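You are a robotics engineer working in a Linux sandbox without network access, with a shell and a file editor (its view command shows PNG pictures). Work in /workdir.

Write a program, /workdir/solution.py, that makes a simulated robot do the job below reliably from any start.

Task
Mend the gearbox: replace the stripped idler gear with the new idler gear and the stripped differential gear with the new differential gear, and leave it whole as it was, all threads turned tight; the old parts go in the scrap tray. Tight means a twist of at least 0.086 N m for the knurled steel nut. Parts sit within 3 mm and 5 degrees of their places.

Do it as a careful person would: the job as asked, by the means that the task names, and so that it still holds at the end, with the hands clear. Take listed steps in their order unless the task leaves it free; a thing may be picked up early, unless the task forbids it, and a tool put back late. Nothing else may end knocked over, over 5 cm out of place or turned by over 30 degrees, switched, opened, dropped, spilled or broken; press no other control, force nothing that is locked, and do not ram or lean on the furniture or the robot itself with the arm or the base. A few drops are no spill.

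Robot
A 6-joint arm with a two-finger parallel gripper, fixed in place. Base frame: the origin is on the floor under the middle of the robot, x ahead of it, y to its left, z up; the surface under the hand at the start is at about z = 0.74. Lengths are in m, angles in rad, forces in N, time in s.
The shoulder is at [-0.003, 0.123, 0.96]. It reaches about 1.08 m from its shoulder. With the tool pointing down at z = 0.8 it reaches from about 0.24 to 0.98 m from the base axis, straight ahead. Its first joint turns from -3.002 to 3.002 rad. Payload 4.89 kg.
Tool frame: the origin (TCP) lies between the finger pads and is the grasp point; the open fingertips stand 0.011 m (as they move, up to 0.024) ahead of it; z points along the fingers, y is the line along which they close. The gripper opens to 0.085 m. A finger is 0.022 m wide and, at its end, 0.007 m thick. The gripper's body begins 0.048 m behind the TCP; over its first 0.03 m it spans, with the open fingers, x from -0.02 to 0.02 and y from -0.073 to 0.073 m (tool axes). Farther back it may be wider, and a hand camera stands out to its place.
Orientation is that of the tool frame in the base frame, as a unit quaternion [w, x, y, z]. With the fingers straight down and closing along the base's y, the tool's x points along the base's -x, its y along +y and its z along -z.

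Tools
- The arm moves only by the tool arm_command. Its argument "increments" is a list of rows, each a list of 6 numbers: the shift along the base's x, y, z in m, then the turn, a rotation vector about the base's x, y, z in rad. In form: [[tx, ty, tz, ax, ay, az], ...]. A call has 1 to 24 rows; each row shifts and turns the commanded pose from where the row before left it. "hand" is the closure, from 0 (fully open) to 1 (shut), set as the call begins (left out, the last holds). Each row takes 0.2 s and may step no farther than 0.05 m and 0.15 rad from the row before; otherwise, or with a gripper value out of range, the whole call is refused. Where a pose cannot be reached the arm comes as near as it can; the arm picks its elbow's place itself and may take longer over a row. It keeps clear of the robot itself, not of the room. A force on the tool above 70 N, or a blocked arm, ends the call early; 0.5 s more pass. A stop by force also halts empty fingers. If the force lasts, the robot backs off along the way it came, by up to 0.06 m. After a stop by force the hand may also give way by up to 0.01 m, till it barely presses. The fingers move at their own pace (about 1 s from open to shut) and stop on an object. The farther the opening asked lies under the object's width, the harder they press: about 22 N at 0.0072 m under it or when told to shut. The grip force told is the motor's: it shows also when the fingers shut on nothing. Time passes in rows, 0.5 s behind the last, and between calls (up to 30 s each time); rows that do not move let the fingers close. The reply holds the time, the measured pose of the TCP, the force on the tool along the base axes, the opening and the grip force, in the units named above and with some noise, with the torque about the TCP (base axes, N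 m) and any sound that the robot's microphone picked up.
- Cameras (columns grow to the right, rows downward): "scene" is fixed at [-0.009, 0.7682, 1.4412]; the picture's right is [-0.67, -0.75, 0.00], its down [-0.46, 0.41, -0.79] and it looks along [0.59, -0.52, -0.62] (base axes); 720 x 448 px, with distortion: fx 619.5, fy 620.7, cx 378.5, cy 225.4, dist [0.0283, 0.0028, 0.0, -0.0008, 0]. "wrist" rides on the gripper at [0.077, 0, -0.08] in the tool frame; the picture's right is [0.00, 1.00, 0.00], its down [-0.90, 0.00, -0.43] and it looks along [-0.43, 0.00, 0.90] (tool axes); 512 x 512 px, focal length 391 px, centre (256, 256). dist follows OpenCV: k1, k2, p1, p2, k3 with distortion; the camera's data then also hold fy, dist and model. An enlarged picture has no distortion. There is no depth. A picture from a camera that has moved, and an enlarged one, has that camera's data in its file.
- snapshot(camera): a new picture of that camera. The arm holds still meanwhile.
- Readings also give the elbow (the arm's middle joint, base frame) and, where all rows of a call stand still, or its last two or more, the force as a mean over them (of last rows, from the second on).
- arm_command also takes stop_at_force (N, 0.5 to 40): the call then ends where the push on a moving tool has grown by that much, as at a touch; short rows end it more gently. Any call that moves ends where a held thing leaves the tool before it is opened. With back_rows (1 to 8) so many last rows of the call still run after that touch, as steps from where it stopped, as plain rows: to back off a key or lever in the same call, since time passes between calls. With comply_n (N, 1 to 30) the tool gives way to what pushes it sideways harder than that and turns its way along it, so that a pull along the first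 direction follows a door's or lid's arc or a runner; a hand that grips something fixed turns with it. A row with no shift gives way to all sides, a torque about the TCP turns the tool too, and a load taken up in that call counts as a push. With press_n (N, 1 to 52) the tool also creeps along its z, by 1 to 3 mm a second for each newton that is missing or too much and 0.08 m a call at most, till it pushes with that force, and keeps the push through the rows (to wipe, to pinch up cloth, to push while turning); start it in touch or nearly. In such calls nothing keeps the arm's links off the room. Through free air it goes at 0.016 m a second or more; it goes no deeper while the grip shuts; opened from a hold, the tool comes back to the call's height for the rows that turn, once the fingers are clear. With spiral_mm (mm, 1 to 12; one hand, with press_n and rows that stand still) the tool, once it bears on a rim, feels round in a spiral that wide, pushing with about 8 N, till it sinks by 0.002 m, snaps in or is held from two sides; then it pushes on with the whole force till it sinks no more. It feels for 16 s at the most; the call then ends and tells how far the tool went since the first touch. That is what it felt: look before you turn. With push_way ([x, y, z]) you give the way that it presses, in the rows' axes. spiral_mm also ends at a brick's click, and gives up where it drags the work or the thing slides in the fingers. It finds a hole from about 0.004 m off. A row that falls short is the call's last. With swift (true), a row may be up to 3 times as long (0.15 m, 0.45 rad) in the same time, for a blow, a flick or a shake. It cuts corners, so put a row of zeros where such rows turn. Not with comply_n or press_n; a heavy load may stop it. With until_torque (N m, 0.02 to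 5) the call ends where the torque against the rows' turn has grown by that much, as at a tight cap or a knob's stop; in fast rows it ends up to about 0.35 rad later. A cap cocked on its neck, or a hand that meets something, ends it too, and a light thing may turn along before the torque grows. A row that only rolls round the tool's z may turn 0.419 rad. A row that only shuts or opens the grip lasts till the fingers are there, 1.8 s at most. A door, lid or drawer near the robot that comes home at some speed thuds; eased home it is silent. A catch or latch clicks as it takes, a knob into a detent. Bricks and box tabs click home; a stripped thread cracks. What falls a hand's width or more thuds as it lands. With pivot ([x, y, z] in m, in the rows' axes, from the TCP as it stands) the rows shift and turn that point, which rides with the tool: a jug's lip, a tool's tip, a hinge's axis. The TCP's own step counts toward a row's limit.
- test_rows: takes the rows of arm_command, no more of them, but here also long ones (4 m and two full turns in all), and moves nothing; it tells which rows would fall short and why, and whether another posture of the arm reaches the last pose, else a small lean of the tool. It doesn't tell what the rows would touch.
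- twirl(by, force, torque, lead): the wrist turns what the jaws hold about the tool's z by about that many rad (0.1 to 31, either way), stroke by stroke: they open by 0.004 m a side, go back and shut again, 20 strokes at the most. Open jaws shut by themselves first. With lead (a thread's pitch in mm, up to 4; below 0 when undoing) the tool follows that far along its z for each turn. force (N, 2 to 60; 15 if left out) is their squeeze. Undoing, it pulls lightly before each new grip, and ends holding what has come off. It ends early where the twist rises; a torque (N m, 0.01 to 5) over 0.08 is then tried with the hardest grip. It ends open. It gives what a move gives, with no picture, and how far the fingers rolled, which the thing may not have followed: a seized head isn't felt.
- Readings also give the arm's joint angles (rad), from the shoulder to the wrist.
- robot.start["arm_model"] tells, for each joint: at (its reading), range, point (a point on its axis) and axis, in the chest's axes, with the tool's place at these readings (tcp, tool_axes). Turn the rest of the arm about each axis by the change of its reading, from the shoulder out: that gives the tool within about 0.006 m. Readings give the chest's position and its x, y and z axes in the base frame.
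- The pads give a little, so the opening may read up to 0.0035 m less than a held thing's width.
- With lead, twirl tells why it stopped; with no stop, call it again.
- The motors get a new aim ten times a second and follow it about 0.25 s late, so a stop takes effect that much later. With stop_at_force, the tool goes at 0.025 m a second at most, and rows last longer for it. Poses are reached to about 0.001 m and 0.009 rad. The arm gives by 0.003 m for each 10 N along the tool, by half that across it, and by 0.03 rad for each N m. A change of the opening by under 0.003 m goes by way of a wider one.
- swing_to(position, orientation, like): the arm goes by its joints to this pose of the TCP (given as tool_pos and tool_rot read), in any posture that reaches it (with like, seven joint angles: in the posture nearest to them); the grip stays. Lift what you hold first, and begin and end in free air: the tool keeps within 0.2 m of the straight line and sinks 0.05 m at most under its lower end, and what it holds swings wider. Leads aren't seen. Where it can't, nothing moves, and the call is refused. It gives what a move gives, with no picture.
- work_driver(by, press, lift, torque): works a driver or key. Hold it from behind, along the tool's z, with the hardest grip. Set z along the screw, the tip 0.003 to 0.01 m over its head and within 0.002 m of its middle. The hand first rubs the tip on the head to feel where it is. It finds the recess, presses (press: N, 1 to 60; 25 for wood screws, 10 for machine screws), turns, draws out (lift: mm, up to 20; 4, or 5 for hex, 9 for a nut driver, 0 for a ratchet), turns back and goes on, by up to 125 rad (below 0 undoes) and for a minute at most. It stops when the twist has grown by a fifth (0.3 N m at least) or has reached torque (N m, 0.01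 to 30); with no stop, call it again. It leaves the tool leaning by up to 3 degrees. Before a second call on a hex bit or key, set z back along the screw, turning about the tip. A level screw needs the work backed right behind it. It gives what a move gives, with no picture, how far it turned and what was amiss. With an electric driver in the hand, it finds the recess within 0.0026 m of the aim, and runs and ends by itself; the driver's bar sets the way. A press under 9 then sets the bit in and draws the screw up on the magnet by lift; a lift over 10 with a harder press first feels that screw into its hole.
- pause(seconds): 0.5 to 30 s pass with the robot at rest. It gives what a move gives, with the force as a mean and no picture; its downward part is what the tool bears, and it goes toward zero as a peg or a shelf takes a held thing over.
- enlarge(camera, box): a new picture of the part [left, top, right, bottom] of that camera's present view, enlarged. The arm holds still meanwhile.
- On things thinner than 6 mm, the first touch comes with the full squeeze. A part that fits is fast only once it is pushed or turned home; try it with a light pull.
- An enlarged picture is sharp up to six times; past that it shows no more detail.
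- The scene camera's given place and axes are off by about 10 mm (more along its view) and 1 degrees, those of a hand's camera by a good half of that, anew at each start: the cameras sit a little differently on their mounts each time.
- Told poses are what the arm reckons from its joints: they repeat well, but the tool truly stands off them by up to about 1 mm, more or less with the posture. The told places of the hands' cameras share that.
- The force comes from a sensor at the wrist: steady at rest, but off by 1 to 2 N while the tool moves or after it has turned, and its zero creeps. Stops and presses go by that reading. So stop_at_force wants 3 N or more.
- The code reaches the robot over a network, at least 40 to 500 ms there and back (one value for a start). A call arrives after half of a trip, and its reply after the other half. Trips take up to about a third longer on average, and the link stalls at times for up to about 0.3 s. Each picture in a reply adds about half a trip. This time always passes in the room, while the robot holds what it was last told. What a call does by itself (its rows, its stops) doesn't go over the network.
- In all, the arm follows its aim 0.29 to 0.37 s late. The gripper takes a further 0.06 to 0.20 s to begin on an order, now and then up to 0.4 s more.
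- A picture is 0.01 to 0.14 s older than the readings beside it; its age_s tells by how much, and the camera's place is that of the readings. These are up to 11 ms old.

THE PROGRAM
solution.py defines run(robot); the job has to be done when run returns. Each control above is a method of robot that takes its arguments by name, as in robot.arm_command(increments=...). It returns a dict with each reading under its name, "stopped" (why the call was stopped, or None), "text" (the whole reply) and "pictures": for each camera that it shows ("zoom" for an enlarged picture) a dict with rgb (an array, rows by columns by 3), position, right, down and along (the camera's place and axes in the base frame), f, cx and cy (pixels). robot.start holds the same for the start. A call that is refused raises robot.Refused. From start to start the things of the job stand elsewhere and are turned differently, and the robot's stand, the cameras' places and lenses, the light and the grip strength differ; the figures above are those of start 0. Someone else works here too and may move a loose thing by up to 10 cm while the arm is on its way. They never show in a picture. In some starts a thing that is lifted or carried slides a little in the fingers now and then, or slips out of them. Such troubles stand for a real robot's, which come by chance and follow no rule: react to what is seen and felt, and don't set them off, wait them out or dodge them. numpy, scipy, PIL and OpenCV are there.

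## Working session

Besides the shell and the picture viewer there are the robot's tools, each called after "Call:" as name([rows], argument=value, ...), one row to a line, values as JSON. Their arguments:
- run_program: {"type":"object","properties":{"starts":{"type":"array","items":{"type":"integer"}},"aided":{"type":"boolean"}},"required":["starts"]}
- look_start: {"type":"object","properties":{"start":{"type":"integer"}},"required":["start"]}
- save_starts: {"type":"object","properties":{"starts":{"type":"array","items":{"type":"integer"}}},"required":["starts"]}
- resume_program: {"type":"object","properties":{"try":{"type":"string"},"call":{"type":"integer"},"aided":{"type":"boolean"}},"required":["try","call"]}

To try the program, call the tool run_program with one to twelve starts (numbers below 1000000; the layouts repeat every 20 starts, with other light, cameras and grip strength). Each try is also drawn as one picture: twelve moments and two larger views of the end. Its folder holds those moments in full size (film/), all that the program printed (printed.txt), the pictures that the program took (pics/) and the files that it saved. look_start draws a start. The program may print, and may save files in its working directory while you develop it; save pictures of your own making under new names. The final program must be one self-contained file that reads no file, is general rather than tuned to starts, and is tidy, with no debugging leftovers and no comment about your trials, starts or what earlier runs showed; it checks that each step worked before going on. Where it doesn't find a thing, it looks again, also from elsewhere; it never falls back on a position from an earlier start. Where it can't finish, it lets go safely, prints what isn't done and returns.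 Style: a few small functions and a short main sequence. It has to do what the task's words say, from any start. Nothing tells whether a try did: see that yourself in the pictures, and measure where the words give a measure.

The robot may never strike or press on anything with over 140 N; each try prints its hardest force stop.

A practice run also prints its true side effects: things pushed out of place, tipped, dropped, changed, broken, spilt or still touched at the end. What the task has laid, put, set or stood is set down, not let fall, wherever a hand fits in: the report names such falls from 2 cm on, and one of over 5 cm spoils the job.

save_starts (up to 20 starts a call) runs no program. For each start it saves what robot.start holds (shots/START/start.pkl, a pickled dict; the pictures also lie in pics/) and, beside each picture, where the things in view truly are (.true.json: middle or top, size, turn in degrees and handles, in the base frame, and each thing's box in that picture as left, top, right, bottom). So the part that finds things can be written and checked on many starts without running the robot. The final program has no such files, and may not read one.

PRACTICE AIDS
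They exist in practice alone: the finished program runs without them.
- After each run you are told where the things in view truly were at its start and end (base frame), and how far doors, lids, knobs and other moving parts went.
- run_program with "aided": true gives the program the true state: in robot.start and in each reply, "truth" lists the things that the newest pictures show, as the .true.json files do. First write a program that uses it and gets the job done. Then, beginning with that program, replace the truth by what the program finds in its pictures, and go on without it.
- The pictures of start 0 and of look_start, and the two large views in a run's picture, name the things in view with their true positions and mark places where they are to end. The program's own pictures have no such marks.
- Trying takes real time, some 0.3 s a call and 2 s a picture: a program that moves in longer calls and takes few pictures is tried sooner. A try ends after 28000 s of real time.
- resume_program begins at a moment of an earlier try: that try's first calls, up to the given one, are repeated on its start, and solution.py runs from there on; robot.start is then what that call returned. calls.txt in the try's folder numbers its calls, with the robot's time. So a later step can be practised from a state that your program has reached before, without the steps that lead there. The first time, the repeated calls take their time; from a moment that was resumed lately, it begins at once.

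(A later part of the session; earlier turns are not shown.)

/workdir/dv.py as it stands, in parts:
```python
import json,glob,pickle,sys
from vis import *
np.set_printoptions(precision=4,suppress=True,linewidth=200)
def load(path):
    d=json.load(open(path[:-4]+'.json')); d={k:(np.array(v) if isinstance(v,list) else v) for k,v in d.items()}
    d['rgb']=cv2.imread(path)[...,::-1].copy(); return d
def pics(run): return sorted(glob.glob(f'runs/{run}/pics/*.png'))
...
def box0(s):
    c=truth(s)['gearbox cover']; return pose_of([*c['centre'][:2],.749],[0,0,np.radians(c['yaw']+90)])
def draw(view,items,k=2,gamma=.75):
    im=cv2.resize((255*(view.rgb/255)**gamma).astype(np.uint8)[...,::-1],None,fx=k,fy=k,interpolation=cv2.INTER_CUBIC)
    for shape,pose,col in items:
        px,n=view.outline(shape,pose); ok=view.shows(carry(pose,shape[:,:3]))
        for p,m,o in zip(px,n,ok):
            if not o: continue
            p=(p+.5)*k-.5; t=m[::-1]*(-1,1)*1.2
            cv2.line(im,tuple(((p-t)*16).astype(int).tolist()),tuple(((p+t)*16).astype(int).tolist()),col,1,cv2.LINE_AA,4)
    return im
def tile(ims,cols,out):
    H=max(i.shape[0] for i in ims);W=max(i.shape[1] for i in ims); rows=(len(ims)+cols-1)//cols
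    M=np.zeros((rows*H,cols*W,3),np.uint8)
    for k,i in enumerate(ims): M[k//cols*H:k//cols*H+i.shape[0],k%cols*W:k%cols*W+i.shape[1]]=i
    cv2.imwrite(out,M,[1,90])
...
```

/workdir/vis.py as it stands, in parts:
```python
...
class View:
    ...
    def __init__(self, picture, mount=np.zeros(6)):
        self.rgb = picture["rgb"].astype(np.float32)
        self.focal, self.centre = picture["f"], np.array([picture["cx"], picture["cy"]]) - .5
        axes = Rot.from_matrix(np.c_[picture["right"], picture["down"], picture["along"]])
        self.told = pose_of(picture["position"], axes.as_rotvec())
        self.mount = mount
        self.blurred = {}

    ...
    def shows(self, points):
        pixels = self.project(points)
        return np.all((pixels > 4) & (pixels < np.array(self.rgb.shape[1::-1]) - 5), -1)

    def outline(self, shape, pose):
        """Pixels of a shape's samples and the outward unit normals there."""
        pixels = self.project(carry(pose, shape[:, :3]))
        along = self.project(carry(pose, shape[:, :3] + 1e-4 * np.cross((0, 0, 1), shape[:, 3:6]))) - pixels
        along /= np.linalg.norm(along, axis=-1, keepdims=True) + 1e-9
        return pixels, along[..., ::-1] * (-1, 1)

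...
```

View /workdir/v/a.jpg

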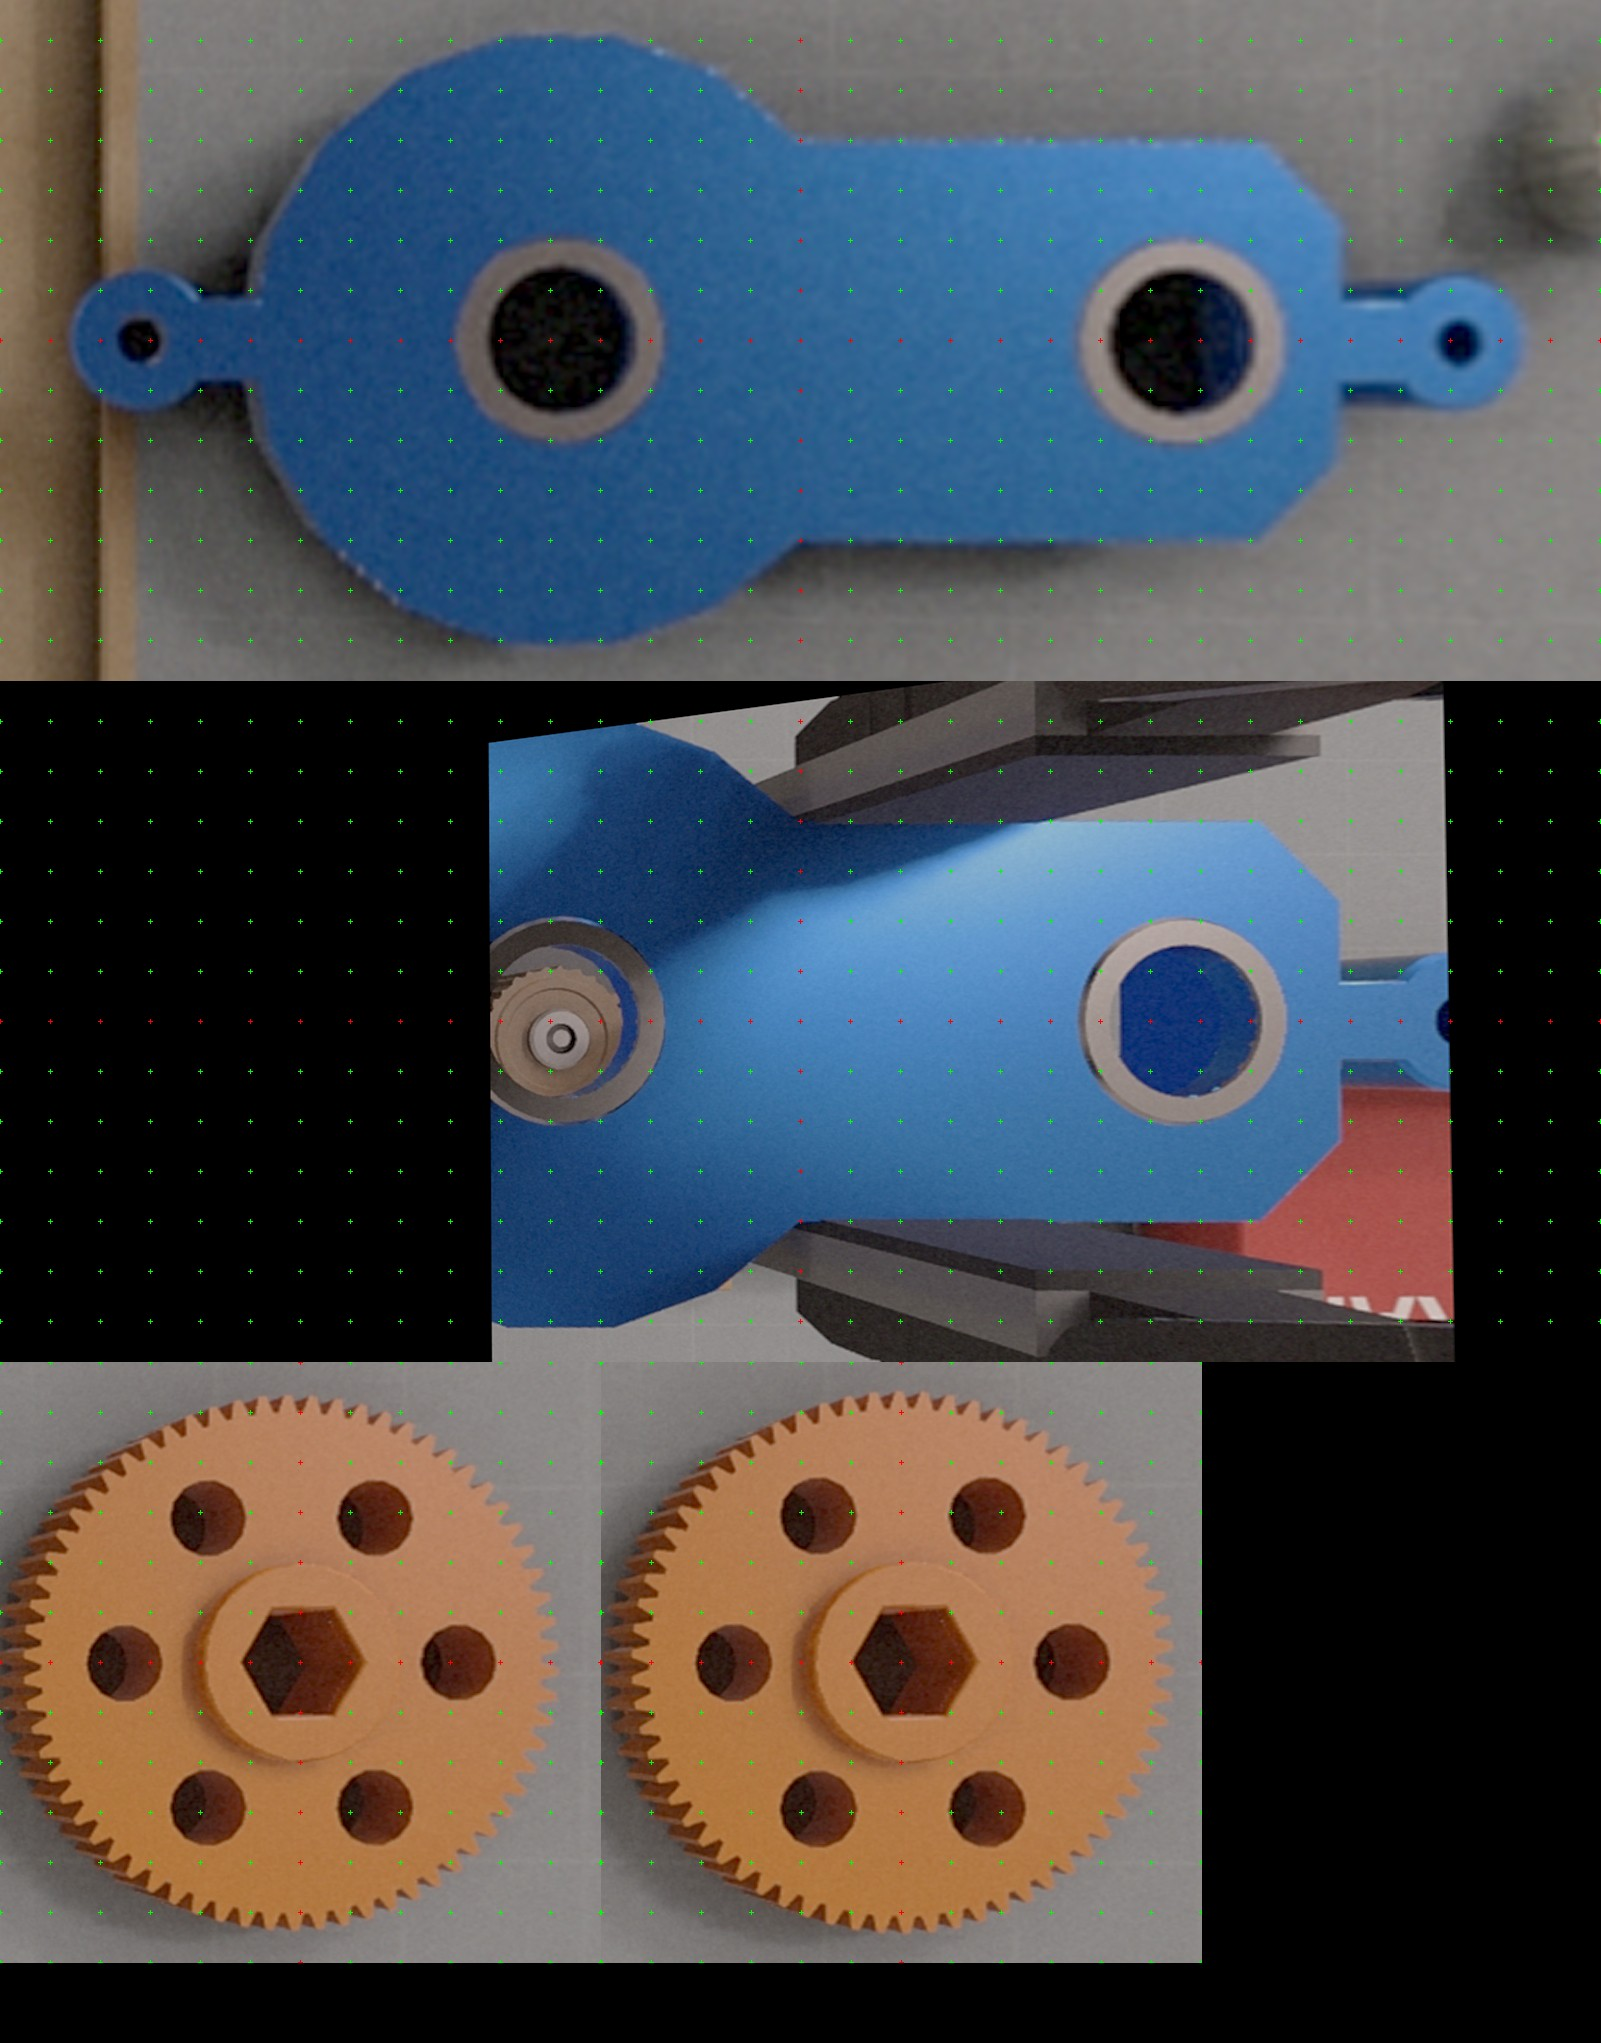

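```bash
mkdir -p /workdir/src && cd /workdir && cat > src/a_head.py <<'EOF'
"""Mend the gearbox: strip it, scrap the two worn gears, fit the new ones and build it up again.

Things are found by fitting their known edges to pictures. Poses are 4x4 matrices in the base frame.
A part's origin is the middle of its top. The case's origin is on the board, midway between the cover's
studs, with y toward the shaft. The hand's frame is the tool's, turned so that its z points up.
"""
from dataclasses import dataclass

import cv2
import numpy as np
from numpy.linalg import inv, norm
from scipy.optimize import least_squares
from scipy.spatial.transform import Rotation as Rot

MM = 0.001
TURN = 2 * np.pi
ACROSS = np.pi / 2  # the hand's yaw on the case at which the fingers close across it


class Trouble(Exception):
    """A step did not work."""


# ---------------------------------------------------------------- geometry

def pose_of(shift=(0, 0, 0), turn=(0, 0, 0)):
    """One pose, or many, from shifts and rotation vectors."""
    shift, turn = np.broadcast_arrays(np.asarray(shift, float), np.asarray(turn, float))
    pose = np.zeros(shift.shape[:-1] + (4, 4))
    pose[..., :3, :3], pose[..., :3, 3], pose[..., 3, 3] = Rot.from_rotvec(turn.copy()).as_matrix(), shift, 1
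    return pose


def upright(place=(0, 0, 0), yaw=0.):
    return pose_of(place, np.multiply.outer(yaw, (0, 0, 1)))


def raised(pose, by):
    return upright((0, 0, by)) @ pose


def at_height(pose, z):
    return raised(pose, z - pose[2, 3])


def carry(pose, points):
    """Points of a frame in its parent's frame; many poses give many sets of points."""
    shift = pose[..., None, :3, 3] if pose.ndim > 2 else pose[:3, 3]
    return np.asarray(points) @ np.swapaxes(pose[..., :3, :3], -1, -2) + shift


def yaw_of(pose):
    return np.arctan2(pose[1, 0] - pose[0, 1], pose[0, 0] + pose[1, 1])


def lean_of(pose):
    return np.arccos(np.clip(pose[2, 2], -1, 1))


def bearing(pose):
    return np.arctan2(pose[1, 3], pose[0, 3])


def wrap(angle, period=TURN):
    return (angle + period / 2) % period - period / 2


def grid(*axes):
    return np.stack(np.meshgrid(*axes, indexing="ij"), -1).reshape(-1, len(axes))


def span(extent, step):
    return np.arange(-round(extent / step), round(extent / step) + 1) * step

EOF
cat > src/b_models.py <<'EOF'

# ---------------------------------------------------------------- what the things look like (sizes in mm)

# How the inside of an edge differs from its outside, as weights on red, green and blue.
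BRIGHT, DARK, BLUE, WARM, ANY = (.33, .33, .33), (-.33, -.33, -.33), (-.4, 0, .6), (.6, 0, -.4), (0, 0, 0)


def edge(corners, z, inside, step=3.):
    """Samples along a line that has the inside on its left; each is a point, an outward normal and a colour."""
    corners, rows = np.array(corners, float), []
    for a, b in zip(corners, corners[1:]):
        count = max(1, round(norm(b - a) / step))
        normal = np.array([b[1] - a[1], a[0] - b[0], 0]) / norm(b - a)
        rows += [[*(a + (b - a) * (i + .5) / count) * MM, z * MM, *normal, *inside] for i in range(count)]
    return np.array(rows)


def circle(radius, angles, x=0, y=0):
    return np.c_[x - radius * np.sin(angles), y + radius * np.cos(angles)]


def ring(radius, z, inside, x=0, y=0, count=16):
    corners = circle(radius / np.cos(np.pi / count), np.linspace(0, TURN, count + 1), x, y)
    return edge(corners, z, inside, step=99)


def teeth(count, module, z, inside):
    pitch, radius = TURN / count, count * module / 2
    radii = np.resize(radius + module * np.array([-1.2, 1, 1, -1.2]), 4 * count + 1)
    angles = (np.arange(count + 1)[:, None] + [-.37, -.13, .13, .37]).ravel()[:4 * count + 1] * pitch
    return edge(circle(radii, angles), z, inside)


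def sides(half_x, half_y, y, z, inside, long_x, long_y):
    """The straight middle pieces of a rectangle's four sides."""
    lines = [[(half_x, -long_y), (half_x, long_y)], [(long_x, half_y), (-long_x, half_y)]]
    return np.vstack([edge(np.multiply(line, sign) + (0, y), z, inside, 5) for line in lines for sign in (1, -1)])


def shifted(shape, y, z):
    return shape + np.r_[0, y * MM, z * MM, np.zeros(6)]


@dataclass
class Kind:
    core: np.ndarray  # edges near the origin, which look much the same however the part leans
    outline: np.ndarray  # what tells it from afar
    detail: np.ndarray  # the other edges
    pitch: float  # the spin after which it looks the same; 0 if it is round
    height: float
    discs: tuple  # its footprint: (y, radius) of each disc
    width: float  # between the pads
    depth: float  # how far below its top the fingertips reach
    face: np.ndarray  # points that show its colour
    grip_y: float = 0.

    @property
    def shape(self):
        return np.vstack([self.core, self.detail])


HOLES = np.vstack([ring(3.6, -1.8, DARK, x, y) for x, y in circle(16.9, np.arange(6) * TURN / 6)])
HEXAGON = edge(circle(6.3, np.arange(7) * TURN / 6), 0, DARK, 1.6)
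BEARINGS = [np.vstack([ring(10.4, .2, WARM, y=y, count=24), ring(7.4, .2, DARK, y=y)]) for y in (-24, 38)]
RIM = edge([(-12, 54), (-20, 46), *circle(31, np.radians(np.arange(40, 321, 20)), y=-24), (20, 46), (12, 54),
            (-12, 54)], 0, BLUE)
NUT_TOP = np.vstack([ring(8.85, 0, ANY, count=48), ring(2.25, 0, DARK)])
IDLER_HUB = np.vstack([ring(5.2, 0, ANY, count=24), ring(2.75, 0, DARK, count=24)])
DIFF_HUB = np.vstack([ring(7.1, 0, ANY, count=32), ring(3.3, 0, DARK, count=24)])

NUT = Kind(NUT_TOP, NUT_TOP[::2], NUT_TOP[:0], 0, 12 * MM, ((0, 9),), 18 * MM, 10 * MM, ring(6, 0, ANY))
SPUR = Kind(np.vstack([HEXAGON, ring(25.5, -1.8, WARM, count=24)]),
            np.vstack([ring(26.4, -1.8, WARM, count=32), ring(5.8, 0, DARK)]),
            np.vstack([HOLES, teeth(66, .8, -1.8, WARM)]), TURN / 6, 10 * MM, ((0, 27),), 53 * MM, 8.5 * MM,
            ring(22, -1.8, ANY))
COVER = Kind(np.vstack([RIM[::2], *[b[:24:2] for b in BEARINGS]]), RIM[::2],
             np.vstack([RIM[1::2], *BEARINGS, ring(2.3, 0, DARK, y=-66), ring(2.3, 0, DARK, y=66)]),
             TURN, 18 * MM, ((-66, 7), (-24, 31), (10, 22), (38, 22), (66, 7)), 40 * MM, 15 * MM,
             ring(11, 0, ANY), 14 * MM)
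IDLER = Kind(IDLER_HUB, np.vstack([ring(13.6, -2, BRIGHT, count=24), ring(4, 0, DARK)]), teeth(28, 1, -2, BRIGHT),
             TURN / 28, 14 * MM, ((0, 15),), 27 * MM, 11 * MM, ring(9, -2, ANY))
DIFF = Kind(DIFF_HUB, np.vstack([ring(24.6, -16, BRIGHT, count=32), ring(4, 0, DARK, count=8)]),
            teeth(50, 1, -16, BRIGHT), TURN / 50, 28 * MM, ((0, 26),), 14 * MM, 13 * MM, ring(18, -16, ANY))

CASE = np.vstack([sides(44.8, 84.8, 2, 7, ANY, 40, 80),
                  *[ring(3.1, 8, DARK, x, y) for x in (-36, 36) for y in (-74, 78)]])
STOPS = sides(51.6, 91.6, 2, 4.7, WARM, 28, 56)
WHOLE = np.vstack([CASE, STOPS, shifted(RIM[RIM[:, 1] < .01], 0, 32), shifted(BEARINGS[0][:24], 0, 32),
                   shifted(DIFF_HUB, -24, 42), shifted(HOLES, 38, 56), shifted(NUT_TOP, 38, 68),
                   shifted(NUT_TOP, -66, 44)])
TRAY_RIM = sides(55, 65, 0, 22, WARM, 42, 52)

TABLE_Z, BOARD_THICK, TRAY_FLOOR, BOX_TOP = .74, 9 * MM, 4 * MM, 68 * MM
# Blocks that stand in the way, in the frame of the case or the tray: x, y, half sizes and top.
BOARD = (25, -3, 115, 300, 0)
CASE_BLOCKS = (BOARD, (0, 2, 52, 92, 9), (0, 0, 31, 75, 14), (0, -66, 2, 2, 43), (0, 66, 2, 2, 43),
               (0, -24, 3, 3, 27), (0, 15, 3, 3, 27), (0, 38, 10, 10, 26), (0, 38, 7, 7, 67))
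TRAY_BLOCKS = ((0, 0, 55, 65, 4), (-53, 0, 3, 65, 22), (53, 0, 3, 65, 22), (0, -63, 55, 3, 22), (0, 63, 55, 3, 22))
# Ranges of (red - blue) / (red + blue).
STEEL, WHITE, BROWN, ORANGE, NAVY = (-1, 1), (-.15, .17), (.17, .6), (.3, 1), (-1, -.25)


@dataclass(eq=False)
class Part:
    name: str
    kind: Kind
    tint: tuple
    seat: np.ndarray  # its place, in the case's frame
    pin_top: float  # the height on the case of what it is slid over
    pose: np.ndarray = None  # where it was last known to be
    mounted: bool = False  # still where the job found it on the case


def make_part(name, kind, tint, y, top, pin_top, mounted=True):
    return Part(name, kind, tint, upright((0, y * MM, top * MM)), pin_top * MM, mounted=mounted)

EOF
cat > src/c_vision.py <<'EOF'

# ---------------------------------------------------------------- fitting shapes to pictures

class View:
    """A picture and its camera, whose told place is corrected by the mount's error (shift and turn)."""

    def __init__(self, picture, mount=np.zeros(6)):
        self.rgb = picture["rgb"].astype(np.float32)
        self.focal, self.centre = picture["f"], np.array([picture["cx"], picture["cy"]]) - .5
        axes = Rot.from_matrix(np.c_[picture["right"], picture["down"], picture["along"]])
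        self.told, self.mount, self.blurred = pose_of(picture["position"], axes.as_rotvec()), mount, {}

    def project(self, points, mount=None):
        mount = self.mount if mount is None else mount
        local = carry(inv(self.told @ pose_of(mount[:3], mount[3:])), points)
        return local[..., :2] / np.maximum(local[..., 2:], MM) * self.focal + self.centre

    def scale(self, point):
        return self.focal / norm(point - self.told[:3, 3])

    def inside(self, pixels):
        return np.all((pixels > 4) & (pixels < np.array(self.rgb.shape[1::-1]) - 5), -1)

    def sample(self, pixels, blur=.7):
        blur = round(max(blur, .7), 1)
        if blur not in self.blurred:
            self.blurred[blur] = cv2.GaussianBlur(self.rgb, (0, 0), blur)
        flat = np.resize(pixels.astype(np.float32), (pixels.size // 1024 + 1, 512, 2))
        values = cv2.remap(self.blurred[blur], flat, None, cv2.INTER_LINEAR, borderMode=cv2.BORDER_REPLICATE)
        return values.reshape(-1, 3)[:pixels.size // 2].reshape(pixels.shape[:-1] + (3,))

    def tint(self, points):
        colour = self.sample(self.project(points), 1.5)
        return (colour[..., 0] - colour[..., 2]) / (colour[..., 0] + colour[..., 2] + 10)

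    def trace(self, shape, pose):
        """The pixels of a shape's samples and the outward normals there."""
        pixels = self.project(carry(pose, shape[:, :3]))
        along = self.project(carry(pose, shape[:, :3] + 1e-4 * np.cross((0, 0, 1), shape[:, 3:6]))) - pixels
        return pixels, along[..., ::-1] * (-1, 1) / (norm(along, axis=-1, keepdims=True) + 1e-9)

    def contrast(self, shape, pixels, normals, width):
        """The change of colour, of the expected kind, across each sample and along it."""
        out, side = normals * width, normals[..., ::-1] * (-width, width)
        inner, outer, left, right = (self.sample(pixels + step, .7 * width) for step in (-out, out, side, -side))
        level, colour = (inner + outer).mean(-1) + 20, shape[:, 6:]
        across, along = (np.where(colour.any(-1), (change * colour).sum(-1), np.sqrt((change ** 2).mean(-1))) / level
                         for change in (inner - outer, left - right))
        return across, np.abs(along)


def match(views, shape, poses, width):
    """For each pose, how much of the shape's edges the views show there (up to 1), give or take width."""
    scores = []
    for some in np.array_split(poses, 1 + len(poses) * len(shape) // 100000):
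        total = 0
        for view in views:
            pixels, normals = view.trace(shape, some)
            across, along = view.contrast(shape, pixels, normals, max(1, width * view.scale(poses[:, :3, 3].mean(0))))
            seen = view.inside(pixels)
            value = seen * (across - along) / (np.abs(across) + along + .03)
            total = total + value.sum(-1) / np.maximum(seen.sum(-1), .7 * len(shape))
        scores.append(total / len(views))
    return np.concatenate(scores)


def search(views, shape, pose, width, x=(0,), y=(0,), z=(0,), rx=(0,), ry=(0,), rz=(0,)):
    """The best matching pose among these changes, which are in the pose's own axes."""
    steps = grid(x, y, z, rx, ry, rz)
    poses = pose @ pose_of(steps[:, :3], steps[:, 3:] * (1, 1, 0)) @ upright(yaw=steps[:, 5])
    return poses[match(views, shape, poses, width).argmax()]


def nearest_edges(view, shape, pose, reach):
    """For each sample the pixel of the nearest fitting edge, its normal, its strength and a tolerance."""
    pixels, normals = view.trace(shape, pose)
    reach = max(1.5, reach * view.scale(pose[:3, 3]))
    offsets = span(1.5 * reach, .15 * reach)
    across, along = view.contrast(shape, pixels + offsets[:, None, None] * normals, normals, max(1, reach / 4))
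    value = np.maximum(across - along, 0)[1:-1] * (across[1:-1] >= across[:-2]) * (across[1:-1] > across[2:])
    value = value / (value + .05) * np.exp(-.5 * (offsets[1:-1, None] / reach) ** 2)
    best, each = value.argmax(0), np.arange(len(shape))
    before, top, after = (across[best + k, each] for k in range(3))
    fraction = np.clip(.5 * (before - after) / np.minimum(before - 2 * top + after, -1e-6), -.5, .5)
    found = pixels + (offsets[best + 1] + fraction * .15 * reach)[:, None] * normals
    return found, normals, value[best, each] * view.inside(pixels), np.full(len(shape), reach / 2.5)


def refine(views, shape, pose, spread, reaches=(1, .6, .4, .4), mount_spread=np.zeros(6)):
    """Fit the pose, within its spread, to the nearest edges; also the views' mount if that has a spread."""
    spread, change, mount = np.r_[spread, mount_spread], np.zeros(12), views[0].mount
    free = np.flatnonzero(spread)

    def misfit(c):
        points = carry(pose @ pose_of(c[:3], c[3:6]), shape[:, :3])
        return ((np.concatenate([view.project(points, mount + c[6:]) for view in views]) - found) * normals).sum(-1)

    for reach in reaches:
        edges = [nearest_edges(view, shape, pose @ pose_of(change[:3], change[3:6]), reach * MM) for view in views]
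        found, normals, strength, tolerance = map(np.concatenate, zip(*edges))
        slope = (np.array([misfit(change + 1e-5 * np.eye(12)[i]) for i in free]) - misfit(change)) / 1e-5
        for _ in range(4):
            error = misfit(change)
            weighted = slope * strength / (1 + (error / tolerance) ** 2) ** 2 / (1 + tolerance ** 2)
            change[free] -= np.linalg.solve(weighted @ slope.T + np.diag(spread[free] ** -2.),
                                            weighted @ error + change[free] / spread[free] ** 2)
        for view in views:
            view.mount = mount + change[6:]
    pose = pose @ pose_of(change[:3], change[3:6])
    return pose, match(views, shape, pose[None], .3 * MM)[0]


def peaks(poses, scores, least, apart, count):
    """The best few poses that lie apart from each other."""
    found, scores = [], scores.copy()
    while len(found) < count and len(scores) and scores.max() > least:
        found.append(poses[scores.argmax()])
        scores[norm(poses[:, :2, 3] - found[-1][:2, 3], axis=1) < apart] = -1
    return found


def floor_in_view(view, z, step):
    """Points of the level plane at this height that the picture shows."""
    origin, axis = view.told[:3, 3], view.told[:3, 2]
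    distance = (z - origin[2]) / min(axis[2], -.3)
    points = grid(span(.8 * distance, step), span(.8 * distance, step), [0]) + origin + distance * axis
    points[:, 2] = z
    return points[view.inside(view.project(points))]


def spot_gearbox(view):
    """Likely poses of the whole gearbox: a blue patch and an orange one of the right sizes, side by side."""
    points = floor_in_view(view, TABLE_Z + BOARD_THICK + 32 * MM, 4 * MM)
    points = points[view.tint(points) < NAVY[1]] - (0, 0, 32 * MM)
    if not len(points):
        return []
    steps = grid(np.arange(len(points)), np.arange(36) * TURN / 36)
    poses = upright(points[steps[:, 0].astype(int)], steps[:, 1])
    blue = -view.tint(carry(poses, shifted(ring(20, 32, ANY, count=8), -24, 0)[:, :3])).mean(-1)
    orange = view.tint(carry(poses, shifted(ring(20, 54, ANY, count=8), 38, 0)[:, :3])).mean(-1)
    poses = poses[(blue > .2) & (orange > .25)]
    shape = np.vstack([shifted(RIM[RIM[:, 1] < .01], 0, 32), shifted(SPUR.outline[:32], 38, 56), STOPS[::2]])
    return peaks(poses, match([view], shape, poses, 3 * MM), .1, .03, 3) if len(poses) else []


def spot_part(view, part, floor):
    """Likely poses of a loose part that lies about at the floor's height."""
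    kind = part.kind
    points = floor_in_view(view, floor + kind.height, 2 * MM if kind is not COVER else 4 * MM)
    tint = np.median(view.tint(points[:, None] + kind.face[::3, :3]), -1)
    points = points[(tint > part.tint[0]) & (tint < part.tint[1])]
    if not len(points):
        return []
    steps = grid(np.arange(len(points)), np.arange(48) * TURN / 48 if kind is COVER else [0])
    poses = upright(points[steps[:, 0].astype(int)], steps[:, 1])
    width = {id(NUT): 1.3, id(COVER): 4}.get(id(kind), 2.5) * MM
    return peaks(poses, match([view], kind.outline, poses, width), .3, .02, 3)


def fit_part(views, part, guess):
    """A part's pose near the guess, leaning or not, and how well it matches."""
    kind, near = part.kind, span(12 * MM, 1.2 * MM)
    spins = np.arange(4) * kind.pitch / 4 - kind.pitch / 2 if kind.pitch else (0,)
    if kind in (SPUR, COVER):
        spins = span(TURN / 12, .05) if kind is SPUR else span(.12, .02)
    pose = search(views, kind.core, upright(guess[:3, 3], yaw_of(guess)), 1.2 * MM, near, near, span(12 * MM, 2 * MM))
    pose, _ = refine(views, kind.core, pose, (.003, .003, .003, .01, .01, .1), (1.5, 1, .6))
    fits = []
    for leans in ((0,), span(.6, .05)):
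        start = search(views, kind.shape[::1 + len(spins) // 8], pose, .5 * MM, rx=leans, ry=leans, rz=spins)
        fits.append(refine(views, kind.shape, start, (.002, .002, .002, .1, .1, .1 * bool(kind.pitch))))
    pose, score = max(fits, key=lambda fit: fit[1])
    tint = np.median([view.tint(carry(pose, kind.face[:, :3])) for view in views])
    return pose, score * (part.tint[0] < tint < part.tint[1])

EOF
sed -i 's/^@dataclass$/@dataclass(eq=False)/' src/b_models.py
cat > build.sh <<'EOF'
#!/bin/bash
cd /workdir; cat src/[a-z]_*.py > core.py
if [ "$1" = final ]; then cp core.py solution.py; elif [ "$1" = dev ]; then cat core.py devwrap.py $2 > solution.py; fi
EOF
chmod +x build.sh; ./build.sh; sed -i 's/^from vis import \*/from core import */; s/px,n=view.outline(shape,pose); ok=view.shows(carry(pose,shape\[:,:3\]))/px,n=view.trace(shape,pose); ok=view.inside(px)/' dv.py
cat > t7.py <<'EOF'
from dv import *
import time
for s in range(20):
    st=pickle.load(open(f'shots/{s}/start.pkl','rb')); t=time.time()
    c=spot_gearbox(View(st['pictures']['scene'])); B=box0(s)
    print(s,[( ((inv(B)@p)[:2,3]*1000).round().tolist(), round(np.degrees(yaw_of(inv(B)@p)))) for p in c], round(time.time()-t,1))
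EOF
python3 t7.py
```

```text
0 [([3.0, -9.0], 0)] 0.2
1 [] 0.1
2 [] 0.1
3 [([4.0, 8.0], 0)] 0.1
4 [([-16.0, -4.0], -5)] 0.1
5 [([-4.0, -7.0], -5)] 0.1
6 [([15.0, 1.0], 0)] 0.5
7 [([-3.0, 1.0], 0)] 0.1
8 [] 0.1
9 [([13.0, 4.0], 0)] 0.1
10 [([5.0, 4.0], 5)] 0.1
11 [] 0.1
12 [([8.0, -6.0], 0)] 0.1
13 [([-3.0, 31.0], 0)] 0.1
14 [([20.0, -9.0], 0)] 0.1
15 [([8.0, -13.0], -5)] 0.6
16 [([1.0, 20.0], -5)] 0.1
17 [([16.0, -22.0], 0)] 0.1
18 [] 0.1
19 [([-18.0, -15.0], 0)] 0.1
```

```bash
cd /workdir && python3 - <<'EOF'
import re
s=open('src/c_vision.py').read()
a=s.index('def spot_gearbox'); b=s.index('def spot_part')
s=s[:a]+'''def tinted(view, points, face, tint):
    """Which of the points have that tint round them."""
    value = np.median(view.tint(points[:, None] + face[::2, :3]), -1)
    return (value > tint[0]) & (value < tint[1])


def spun(points, count):
    """An upright pose at each point for each of so many yaws."""
    return upright(points[:, None], np.arange(count) * TURN / count).reshape(-1, 4, 4)


def spot_gearbox(view):
    """Likely poses of the whole gearbox: a blue disc and an orange one of the right sizes, side by side."""
    points = floor_in_view(view, TABLE_Z + BOARD_THICK + 32 * MM, 4 * MM)
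    poses = spun(points[tinted(view, points, ring(20, 0, ANY), NAVY)], 48) @ upright((0, 24 * MM, -32 * MM))
    poses = poses[tinted(view, carry(poses, [(0, 38 * MM, 56 * MM)])[:, 0], SPUR.face, ORANGE)]
    shape = np.vstack([shifted(RIM[RIM[:, 1] < .01], 0, 32), shifted(SPUR.outline[:32], 38, 56), STOPS[::2]])
    return peaks(poses, match([view], shape, poses, 3 * MM), .1, .03, 3)


'''+s[b:]
a=s.index('    tint = np.median(view.tint(points[:, None] + kind.face'); b=s.index('    width = {id')
s=s[:a]+'''    poses = spun(points[tinted(view, points, kind.face, part.tint)], 48 if kind is COVER else 1)
'''+s[b:]
s=s.replace('''    scores = []
    for some in np.array_split(poses, 1 + len(poses) * len(shape) // 100000):
        total = 0''','''    scores, batch = [[]], 100000 // len(shape)
    for first in range(0, len(poses), batch):
        some, total = poses[first:first + batch], 0''')
s=s.replace("{id(NUT): 1.3, id(COVER): 4}.get(id(kind), 2.5)","{NUT: 1.3, COVER: 4}.get(kind, 2.5)")
s=s.replace("flat = np.resize(pixels.astype(np.float32), (pixels.size // 1024 + 1, 512, 2))","flat = np.zeros((pixels.size // 1024 + 1, 512, 2), np.float32)\n        flat.ravel()[:pixels.size] = pixels.ravel()")
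open('src/c_vision.py','w').write(s)
EOF
./build.sh; python3 t7.py
cat > t8.py <<'EOF'
from dv import *
import time,core
cal=pickle.load(open('cal.pkl','rb'))
TR={2:([0.477, 0.253, 0.756],[0.554, 0.048, 0.759]),3:([0.298, -0.688, 0.756],[0.054, -0.535, 0.76]),8:([0.333, -0.545, 0.752],[0.026, -0.649, 0.763]),10:([0.382, 0.628, 0.756],[0.281, 0.485, 0.76]),13:([0.209, -0.722, 0.756],[0.048, -0.627, 0.763]),18:([0.447, -0.569, 0.756],[0.251, -0.548, 0.762]),5:([0.467, -0.543, 0.747],[0.445, -0.418, 0.763]),7:([0.147, -0.669, 0.756],[0.048, -0.558, 0.763])}
parts=[make_part('idler',IDLER,WHITE,15,28,27),make_part('diff',DIFF,WHITE,-24,42,27),make_part('nut',NUT,STEEL,0,0,0)]
ims=[]
for s in TR:
    m,P=cal[s]; L=pics(f'010_start{s}')
    for part,c,idx in zip(parts,TR[s],((11,12),(14,15))):
        out=[];best=None
        for i in(3,4,5):
            v=View(load(L[i]),m); t=time.time(); C=spot_part(v,part,.747); t=time.time()-t
            vis=bool(v.inside(v.project(np.array(c))))
            out.append((int(vis),[(round(norm(p[:2,3]-c[:2])*1000),round(float(match([v],part.kind.outline,p[None],.0025)[0]),2)) for p in C]))
            for p in C:
                if norm(p[:2,3]-c[:2])<.015: best=p
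        V=[View(load(L[i]),m) for i in idx]; t1=time.time()
        Q,q=fit_part(V,part,best if best is not None else upright(c))
        print(s,part.name,out,round(t,1),'| fit',round(q,2),((carry(Q,[0,0,-part.kind.height/2])-c)*1000).round(1),round(np.degrees(lean_of(Q)),1),round(time.time()-t1,1))
        if s in(2,8,5): ims.append(draw(V[0],[(part.kind.shape,Q,(0,0,255))],k=1.3))
tile(ims,3,'v/a.jpg')
EOF
python3 t8.py
```

```text
Traceback (most recent call last):
  File "/workdir/t7.py", line 5, in <module>
    c=spot_gearbox(View(st['pictures']['scene'])); B=box0(s)
  File "/workdir/core.py", line 336, in spot_gearbox
    poses = spun(points[tinted(view, points, ring(20, 0, ANY), NAVY)], 48) @ upright((0, 24 * MM, -32 * MM))
            ~~~~^^^^^^^^^^^^^^^^^^^^^^^^^^^^^^^^^^^^^^^^^^^^^^^^^^^^^^^^^^
  File "/workdir/core.py", line 330, in spun
    return upright(points[:, None], np.arange(count) * TURN / count).reshape(-1, 4, 4)
           ~~~~~~~^^^^^^^^^^^^^^^^^^^^^^^^^^^^^^^^^^^^^^^^^^^^^^^^^^
  File "/workdir/core.py", line 35, in upright
    return pose_of(place, np.multiply.outer(yaw, (0, 0, 1)))
  File "/workdir/core.py", line 30, in pose_of
    pose[..., :3, :3], pose[..., :3, 3], pose[..., 3, 3] = Rot.from_rotvec(turn.copy()).as_matrix(), shift, 1
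                                                           ~~~~~~~~~~~~~~~^^^^^^^^^^^^^
  File "scipy/spatial/transform/_rotation.pyx", line 1280, in scipy.spatial.transform._rotation.Rotation.from_rotvec
ValueError: Expected `rot_vec` to have shape (3,) or (N, 3), got (527, 48, 3)
Traceback (most recent call last):
  File "/workdir/t8.py", line 12, in <module>
    v=View(load(L[i]),m); t=time.time(); C=spot_part(v,part,.747); t=time.time()-t
                                           ~~~~~~~~~^^^^^^^^^^^^^
  File "/workdir/core.py", line 346, in spot_part
    poses = spun(points[tinted(view, points, kind.face, part.tint)], 48 if kind is COVER else 1)
  File "/workdir/core.py", line 330, in spun
    return upright(points[:, None], np.arange(count) * TURN / count).reshape(-1, 4, 4)
           ~~~~~~~^^^^^^^^^^^^^^^^^^^^^^^^^^^^^^^^^^^^^^^^^^^^^^^^^^
  File "/workdir/core.py", line 35, in upright
    return pose_of(place, np.multiply.outer(yaw, (0, 0, 1)))
  File "/workdir/core.py", line 30, in pose_of
    pose[..., :3, :3], pose[..., :3, 3], pose[..., 3, 3] = Rot.from_rotvec(turn.copy()).as_matrix(), shift, 1
                                                           ~~~~~~~~~~~~~~~^^^^^^^^^^^^^
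  File "scipy/spatial/transform/_rotation.pyx", line 1280, in scipy.spatial.transform._rotation.Rotation.from_rotvec
ValueError: Expected `rot_vec` to have shape (3,) or (N, 3), got (27833, 1, 3)
```

View /workdir/v/a.jpg

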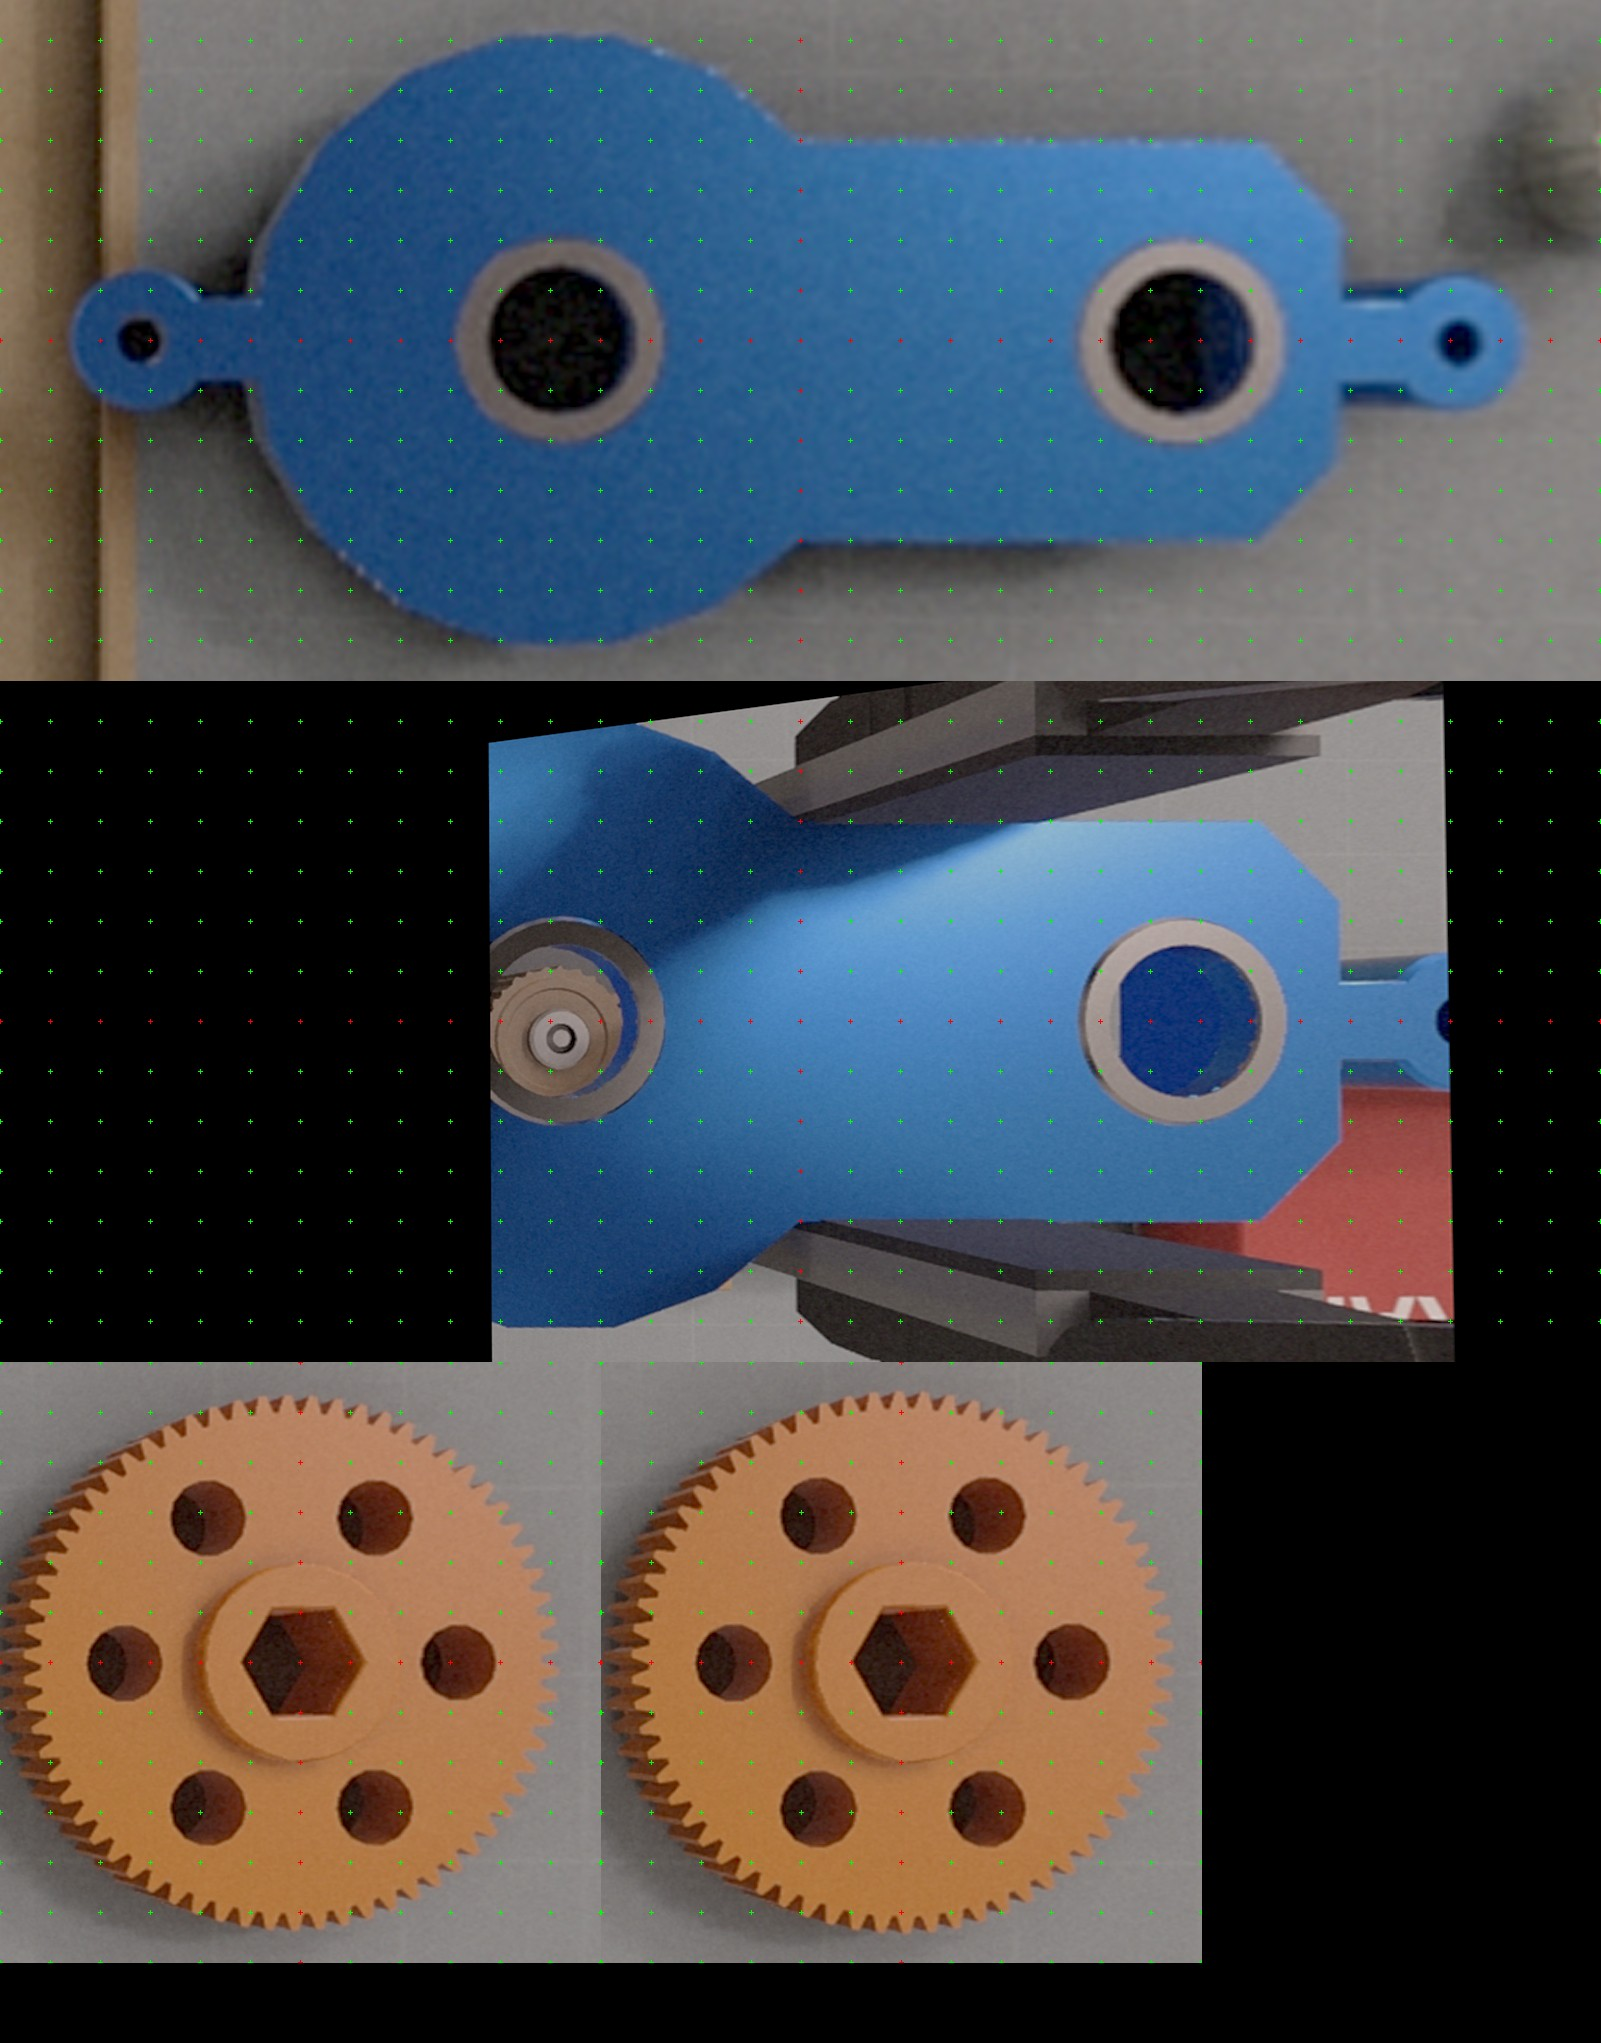

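```bash
cd /workdir && sed -i 's/    return upright(points\[:, None\], np.arange(count) \* TURN \/ count).reshape(-1, 4, 4)/    return (upright(points)[:, None] @ upright(yaw=np.arange(count) * TURN \/ count)).reshape(-1, 4, 4)/' src/c_vision.py && ./build.sh; python3 t7.py; python3 t8.py
```

```text
0 [([3.0, -9.0], 0)] 0.3
1 [([7.0, -11.0], 0)] 0.2
2 [([6.0, -28.0], 0)] 0.2
3 [([0.0, 16.0], 0)] 0.1
4 [([-10.0, -3.0], 0)] 0.2
5 [([1.0, -0.0], 0)] 0.2
6 [([15.0, 1.0], 0)] 0.3
7 [([-3.0, 5.0], 0)] 0.1
8 [([26.0, -43.0], 0)] 0.1
9 [([17.0, 8.0], 0)] 0.1
10 [([2.0, 9.0], 0)] 0.1
11 [([3.0, 16.0], 0)] 0.2
12 [([8.0, 2.0], 0)] 0.1
13 [([-3.0, 31.0], 0)] 0.2
14 [([24.0, -5.0], 0)] 0.1
15 [([14.0, -11.0], 0)] 0.4
16 [([3.0, 25.0], 0)] 0.1
17 [([16.0, -14.0], 0)] 0.1
18 [([9.0, 3.0], 0)] 0.1
19 [([-18.0, -11.0], 0)] 0.1
2 idler [(1, [(1, 0.79), (105, 0.47)]), (1, [(3, 0.69), (189, 0.54), (93, 0.41)]), (0, [(145, 0.43)])] 0.6 | fit 0.71 [-0.6 -0.5  0. ] 0.9 0.6
2 diff [(1, [(2, 0.48)]), (0, []), (0, [(331, 0.28)])] 0.5 | fit 0.69 [-0.9 -0.5  0.5] 12.8 0.8
3 idler [(1, [(1, 0.71), (80, 0.44)]), (1, [(1, 0.71), (132, 0.53), (76, 0.42)]), (0, [(108, 0.39)])] 0.5 | fit 0.72 [ 0.1  0.1 -0. ] 1.2 0.6
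3 diff [(1, [(4, 0.39)]), (0, []), (0, [])] 0.5 | fit 0.66 [-0.3  0.5  0.1] 15.4 0.9
8 idler [(1, [(134, 0.39), (6, 0.31)]), (1, [(3, 0.8), (135, 0.51), (146, 0.39)]), (0, [(115, 0.57)])] 0.6 | fit 0.72 [ 0.8 -0.5  0.4] 27.3 0.5
8 diff [(1, [(1, 0.72)]), (0, []), (0, [])] 0.6 | fit 0.72 [ 0.8 -0.6  0.8] 0.2 0.8
10 idler [(1, [(1, 0.76), (107, 0.39)]), (1, [(1, 0.73), (195, 0.52), (88, 0.38)]), (0, [(156, 0.51)])] 0.5 | fit 0.76 [ 0.1 -0.7  0.6] 0.7 0.7
10 diff [(1, [(2, 0.58)]), (1, [(1, 0.55)]), (0, [])] 0.4 | fit 0.78 [ 0.  -0.8  0.8] 15.3 0.9
13 idler [(1, [(2, 0.75), (85, 0.41)]), (1, [(1, 0.71), (165, 0.46), (71, 0.35)]), (0, [(131, 0.35)])] 0.6 | fit 0.71 [ 0.1 -0.3  0.2] 0.3 0.9
13 diff [(1, [(1, 0.76)]), (0, []), (0, [])] 0.5 | fit 0.75 [-0.1 -0.2  0.2] 0.1 0.9
18 idler [(0, [(159, 0.44)]), (1, [(0, 0.77), (113, 0.53), (178, 0.43)]), (1, [(1, 0.72), (118, 0.39)])] 0.7 | fit 0.73 [-0.1 -0.5  0.5] 1.2 0.8
18 diff [(1, [(2, 0.53)]), (1, [(1, 0.52)]), (0, [])] 0.9 | fit 0.75 [-0.2 -0.2 -0.1] 20.2 1.3
5 idler [(1, [(4, 0.8), (273, 0.45)]), (0, [(371, 0.58), (249, 0.43)]), (0, [(326, 0.42)])] 0.9 | fit 0.71 [ 0.6 -0.5  0.4] 2.6 0.9
5 diff [(1, [(1, 0.75)]), (0, []), (0, [])] 0.8 | fit 0.69 [0.  0.  0.4] 0.6 1.3
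7 idler [(1, [(2, 0.75), (133, 0.45)]), (1, [(3, 0.56), (221, 0.5), (112, 0.42)]), (0, [(184, 0.37)])] 0.9 | fit 0.69 [-0.6 -0.1  0.3] 0.2 0.8
7 diff [(1, [(2, 0.76)]), (0, []), (0, [])] 0.7 | fit 0.76 [-0.2  0.2  0.8] 0.4 1.2
```

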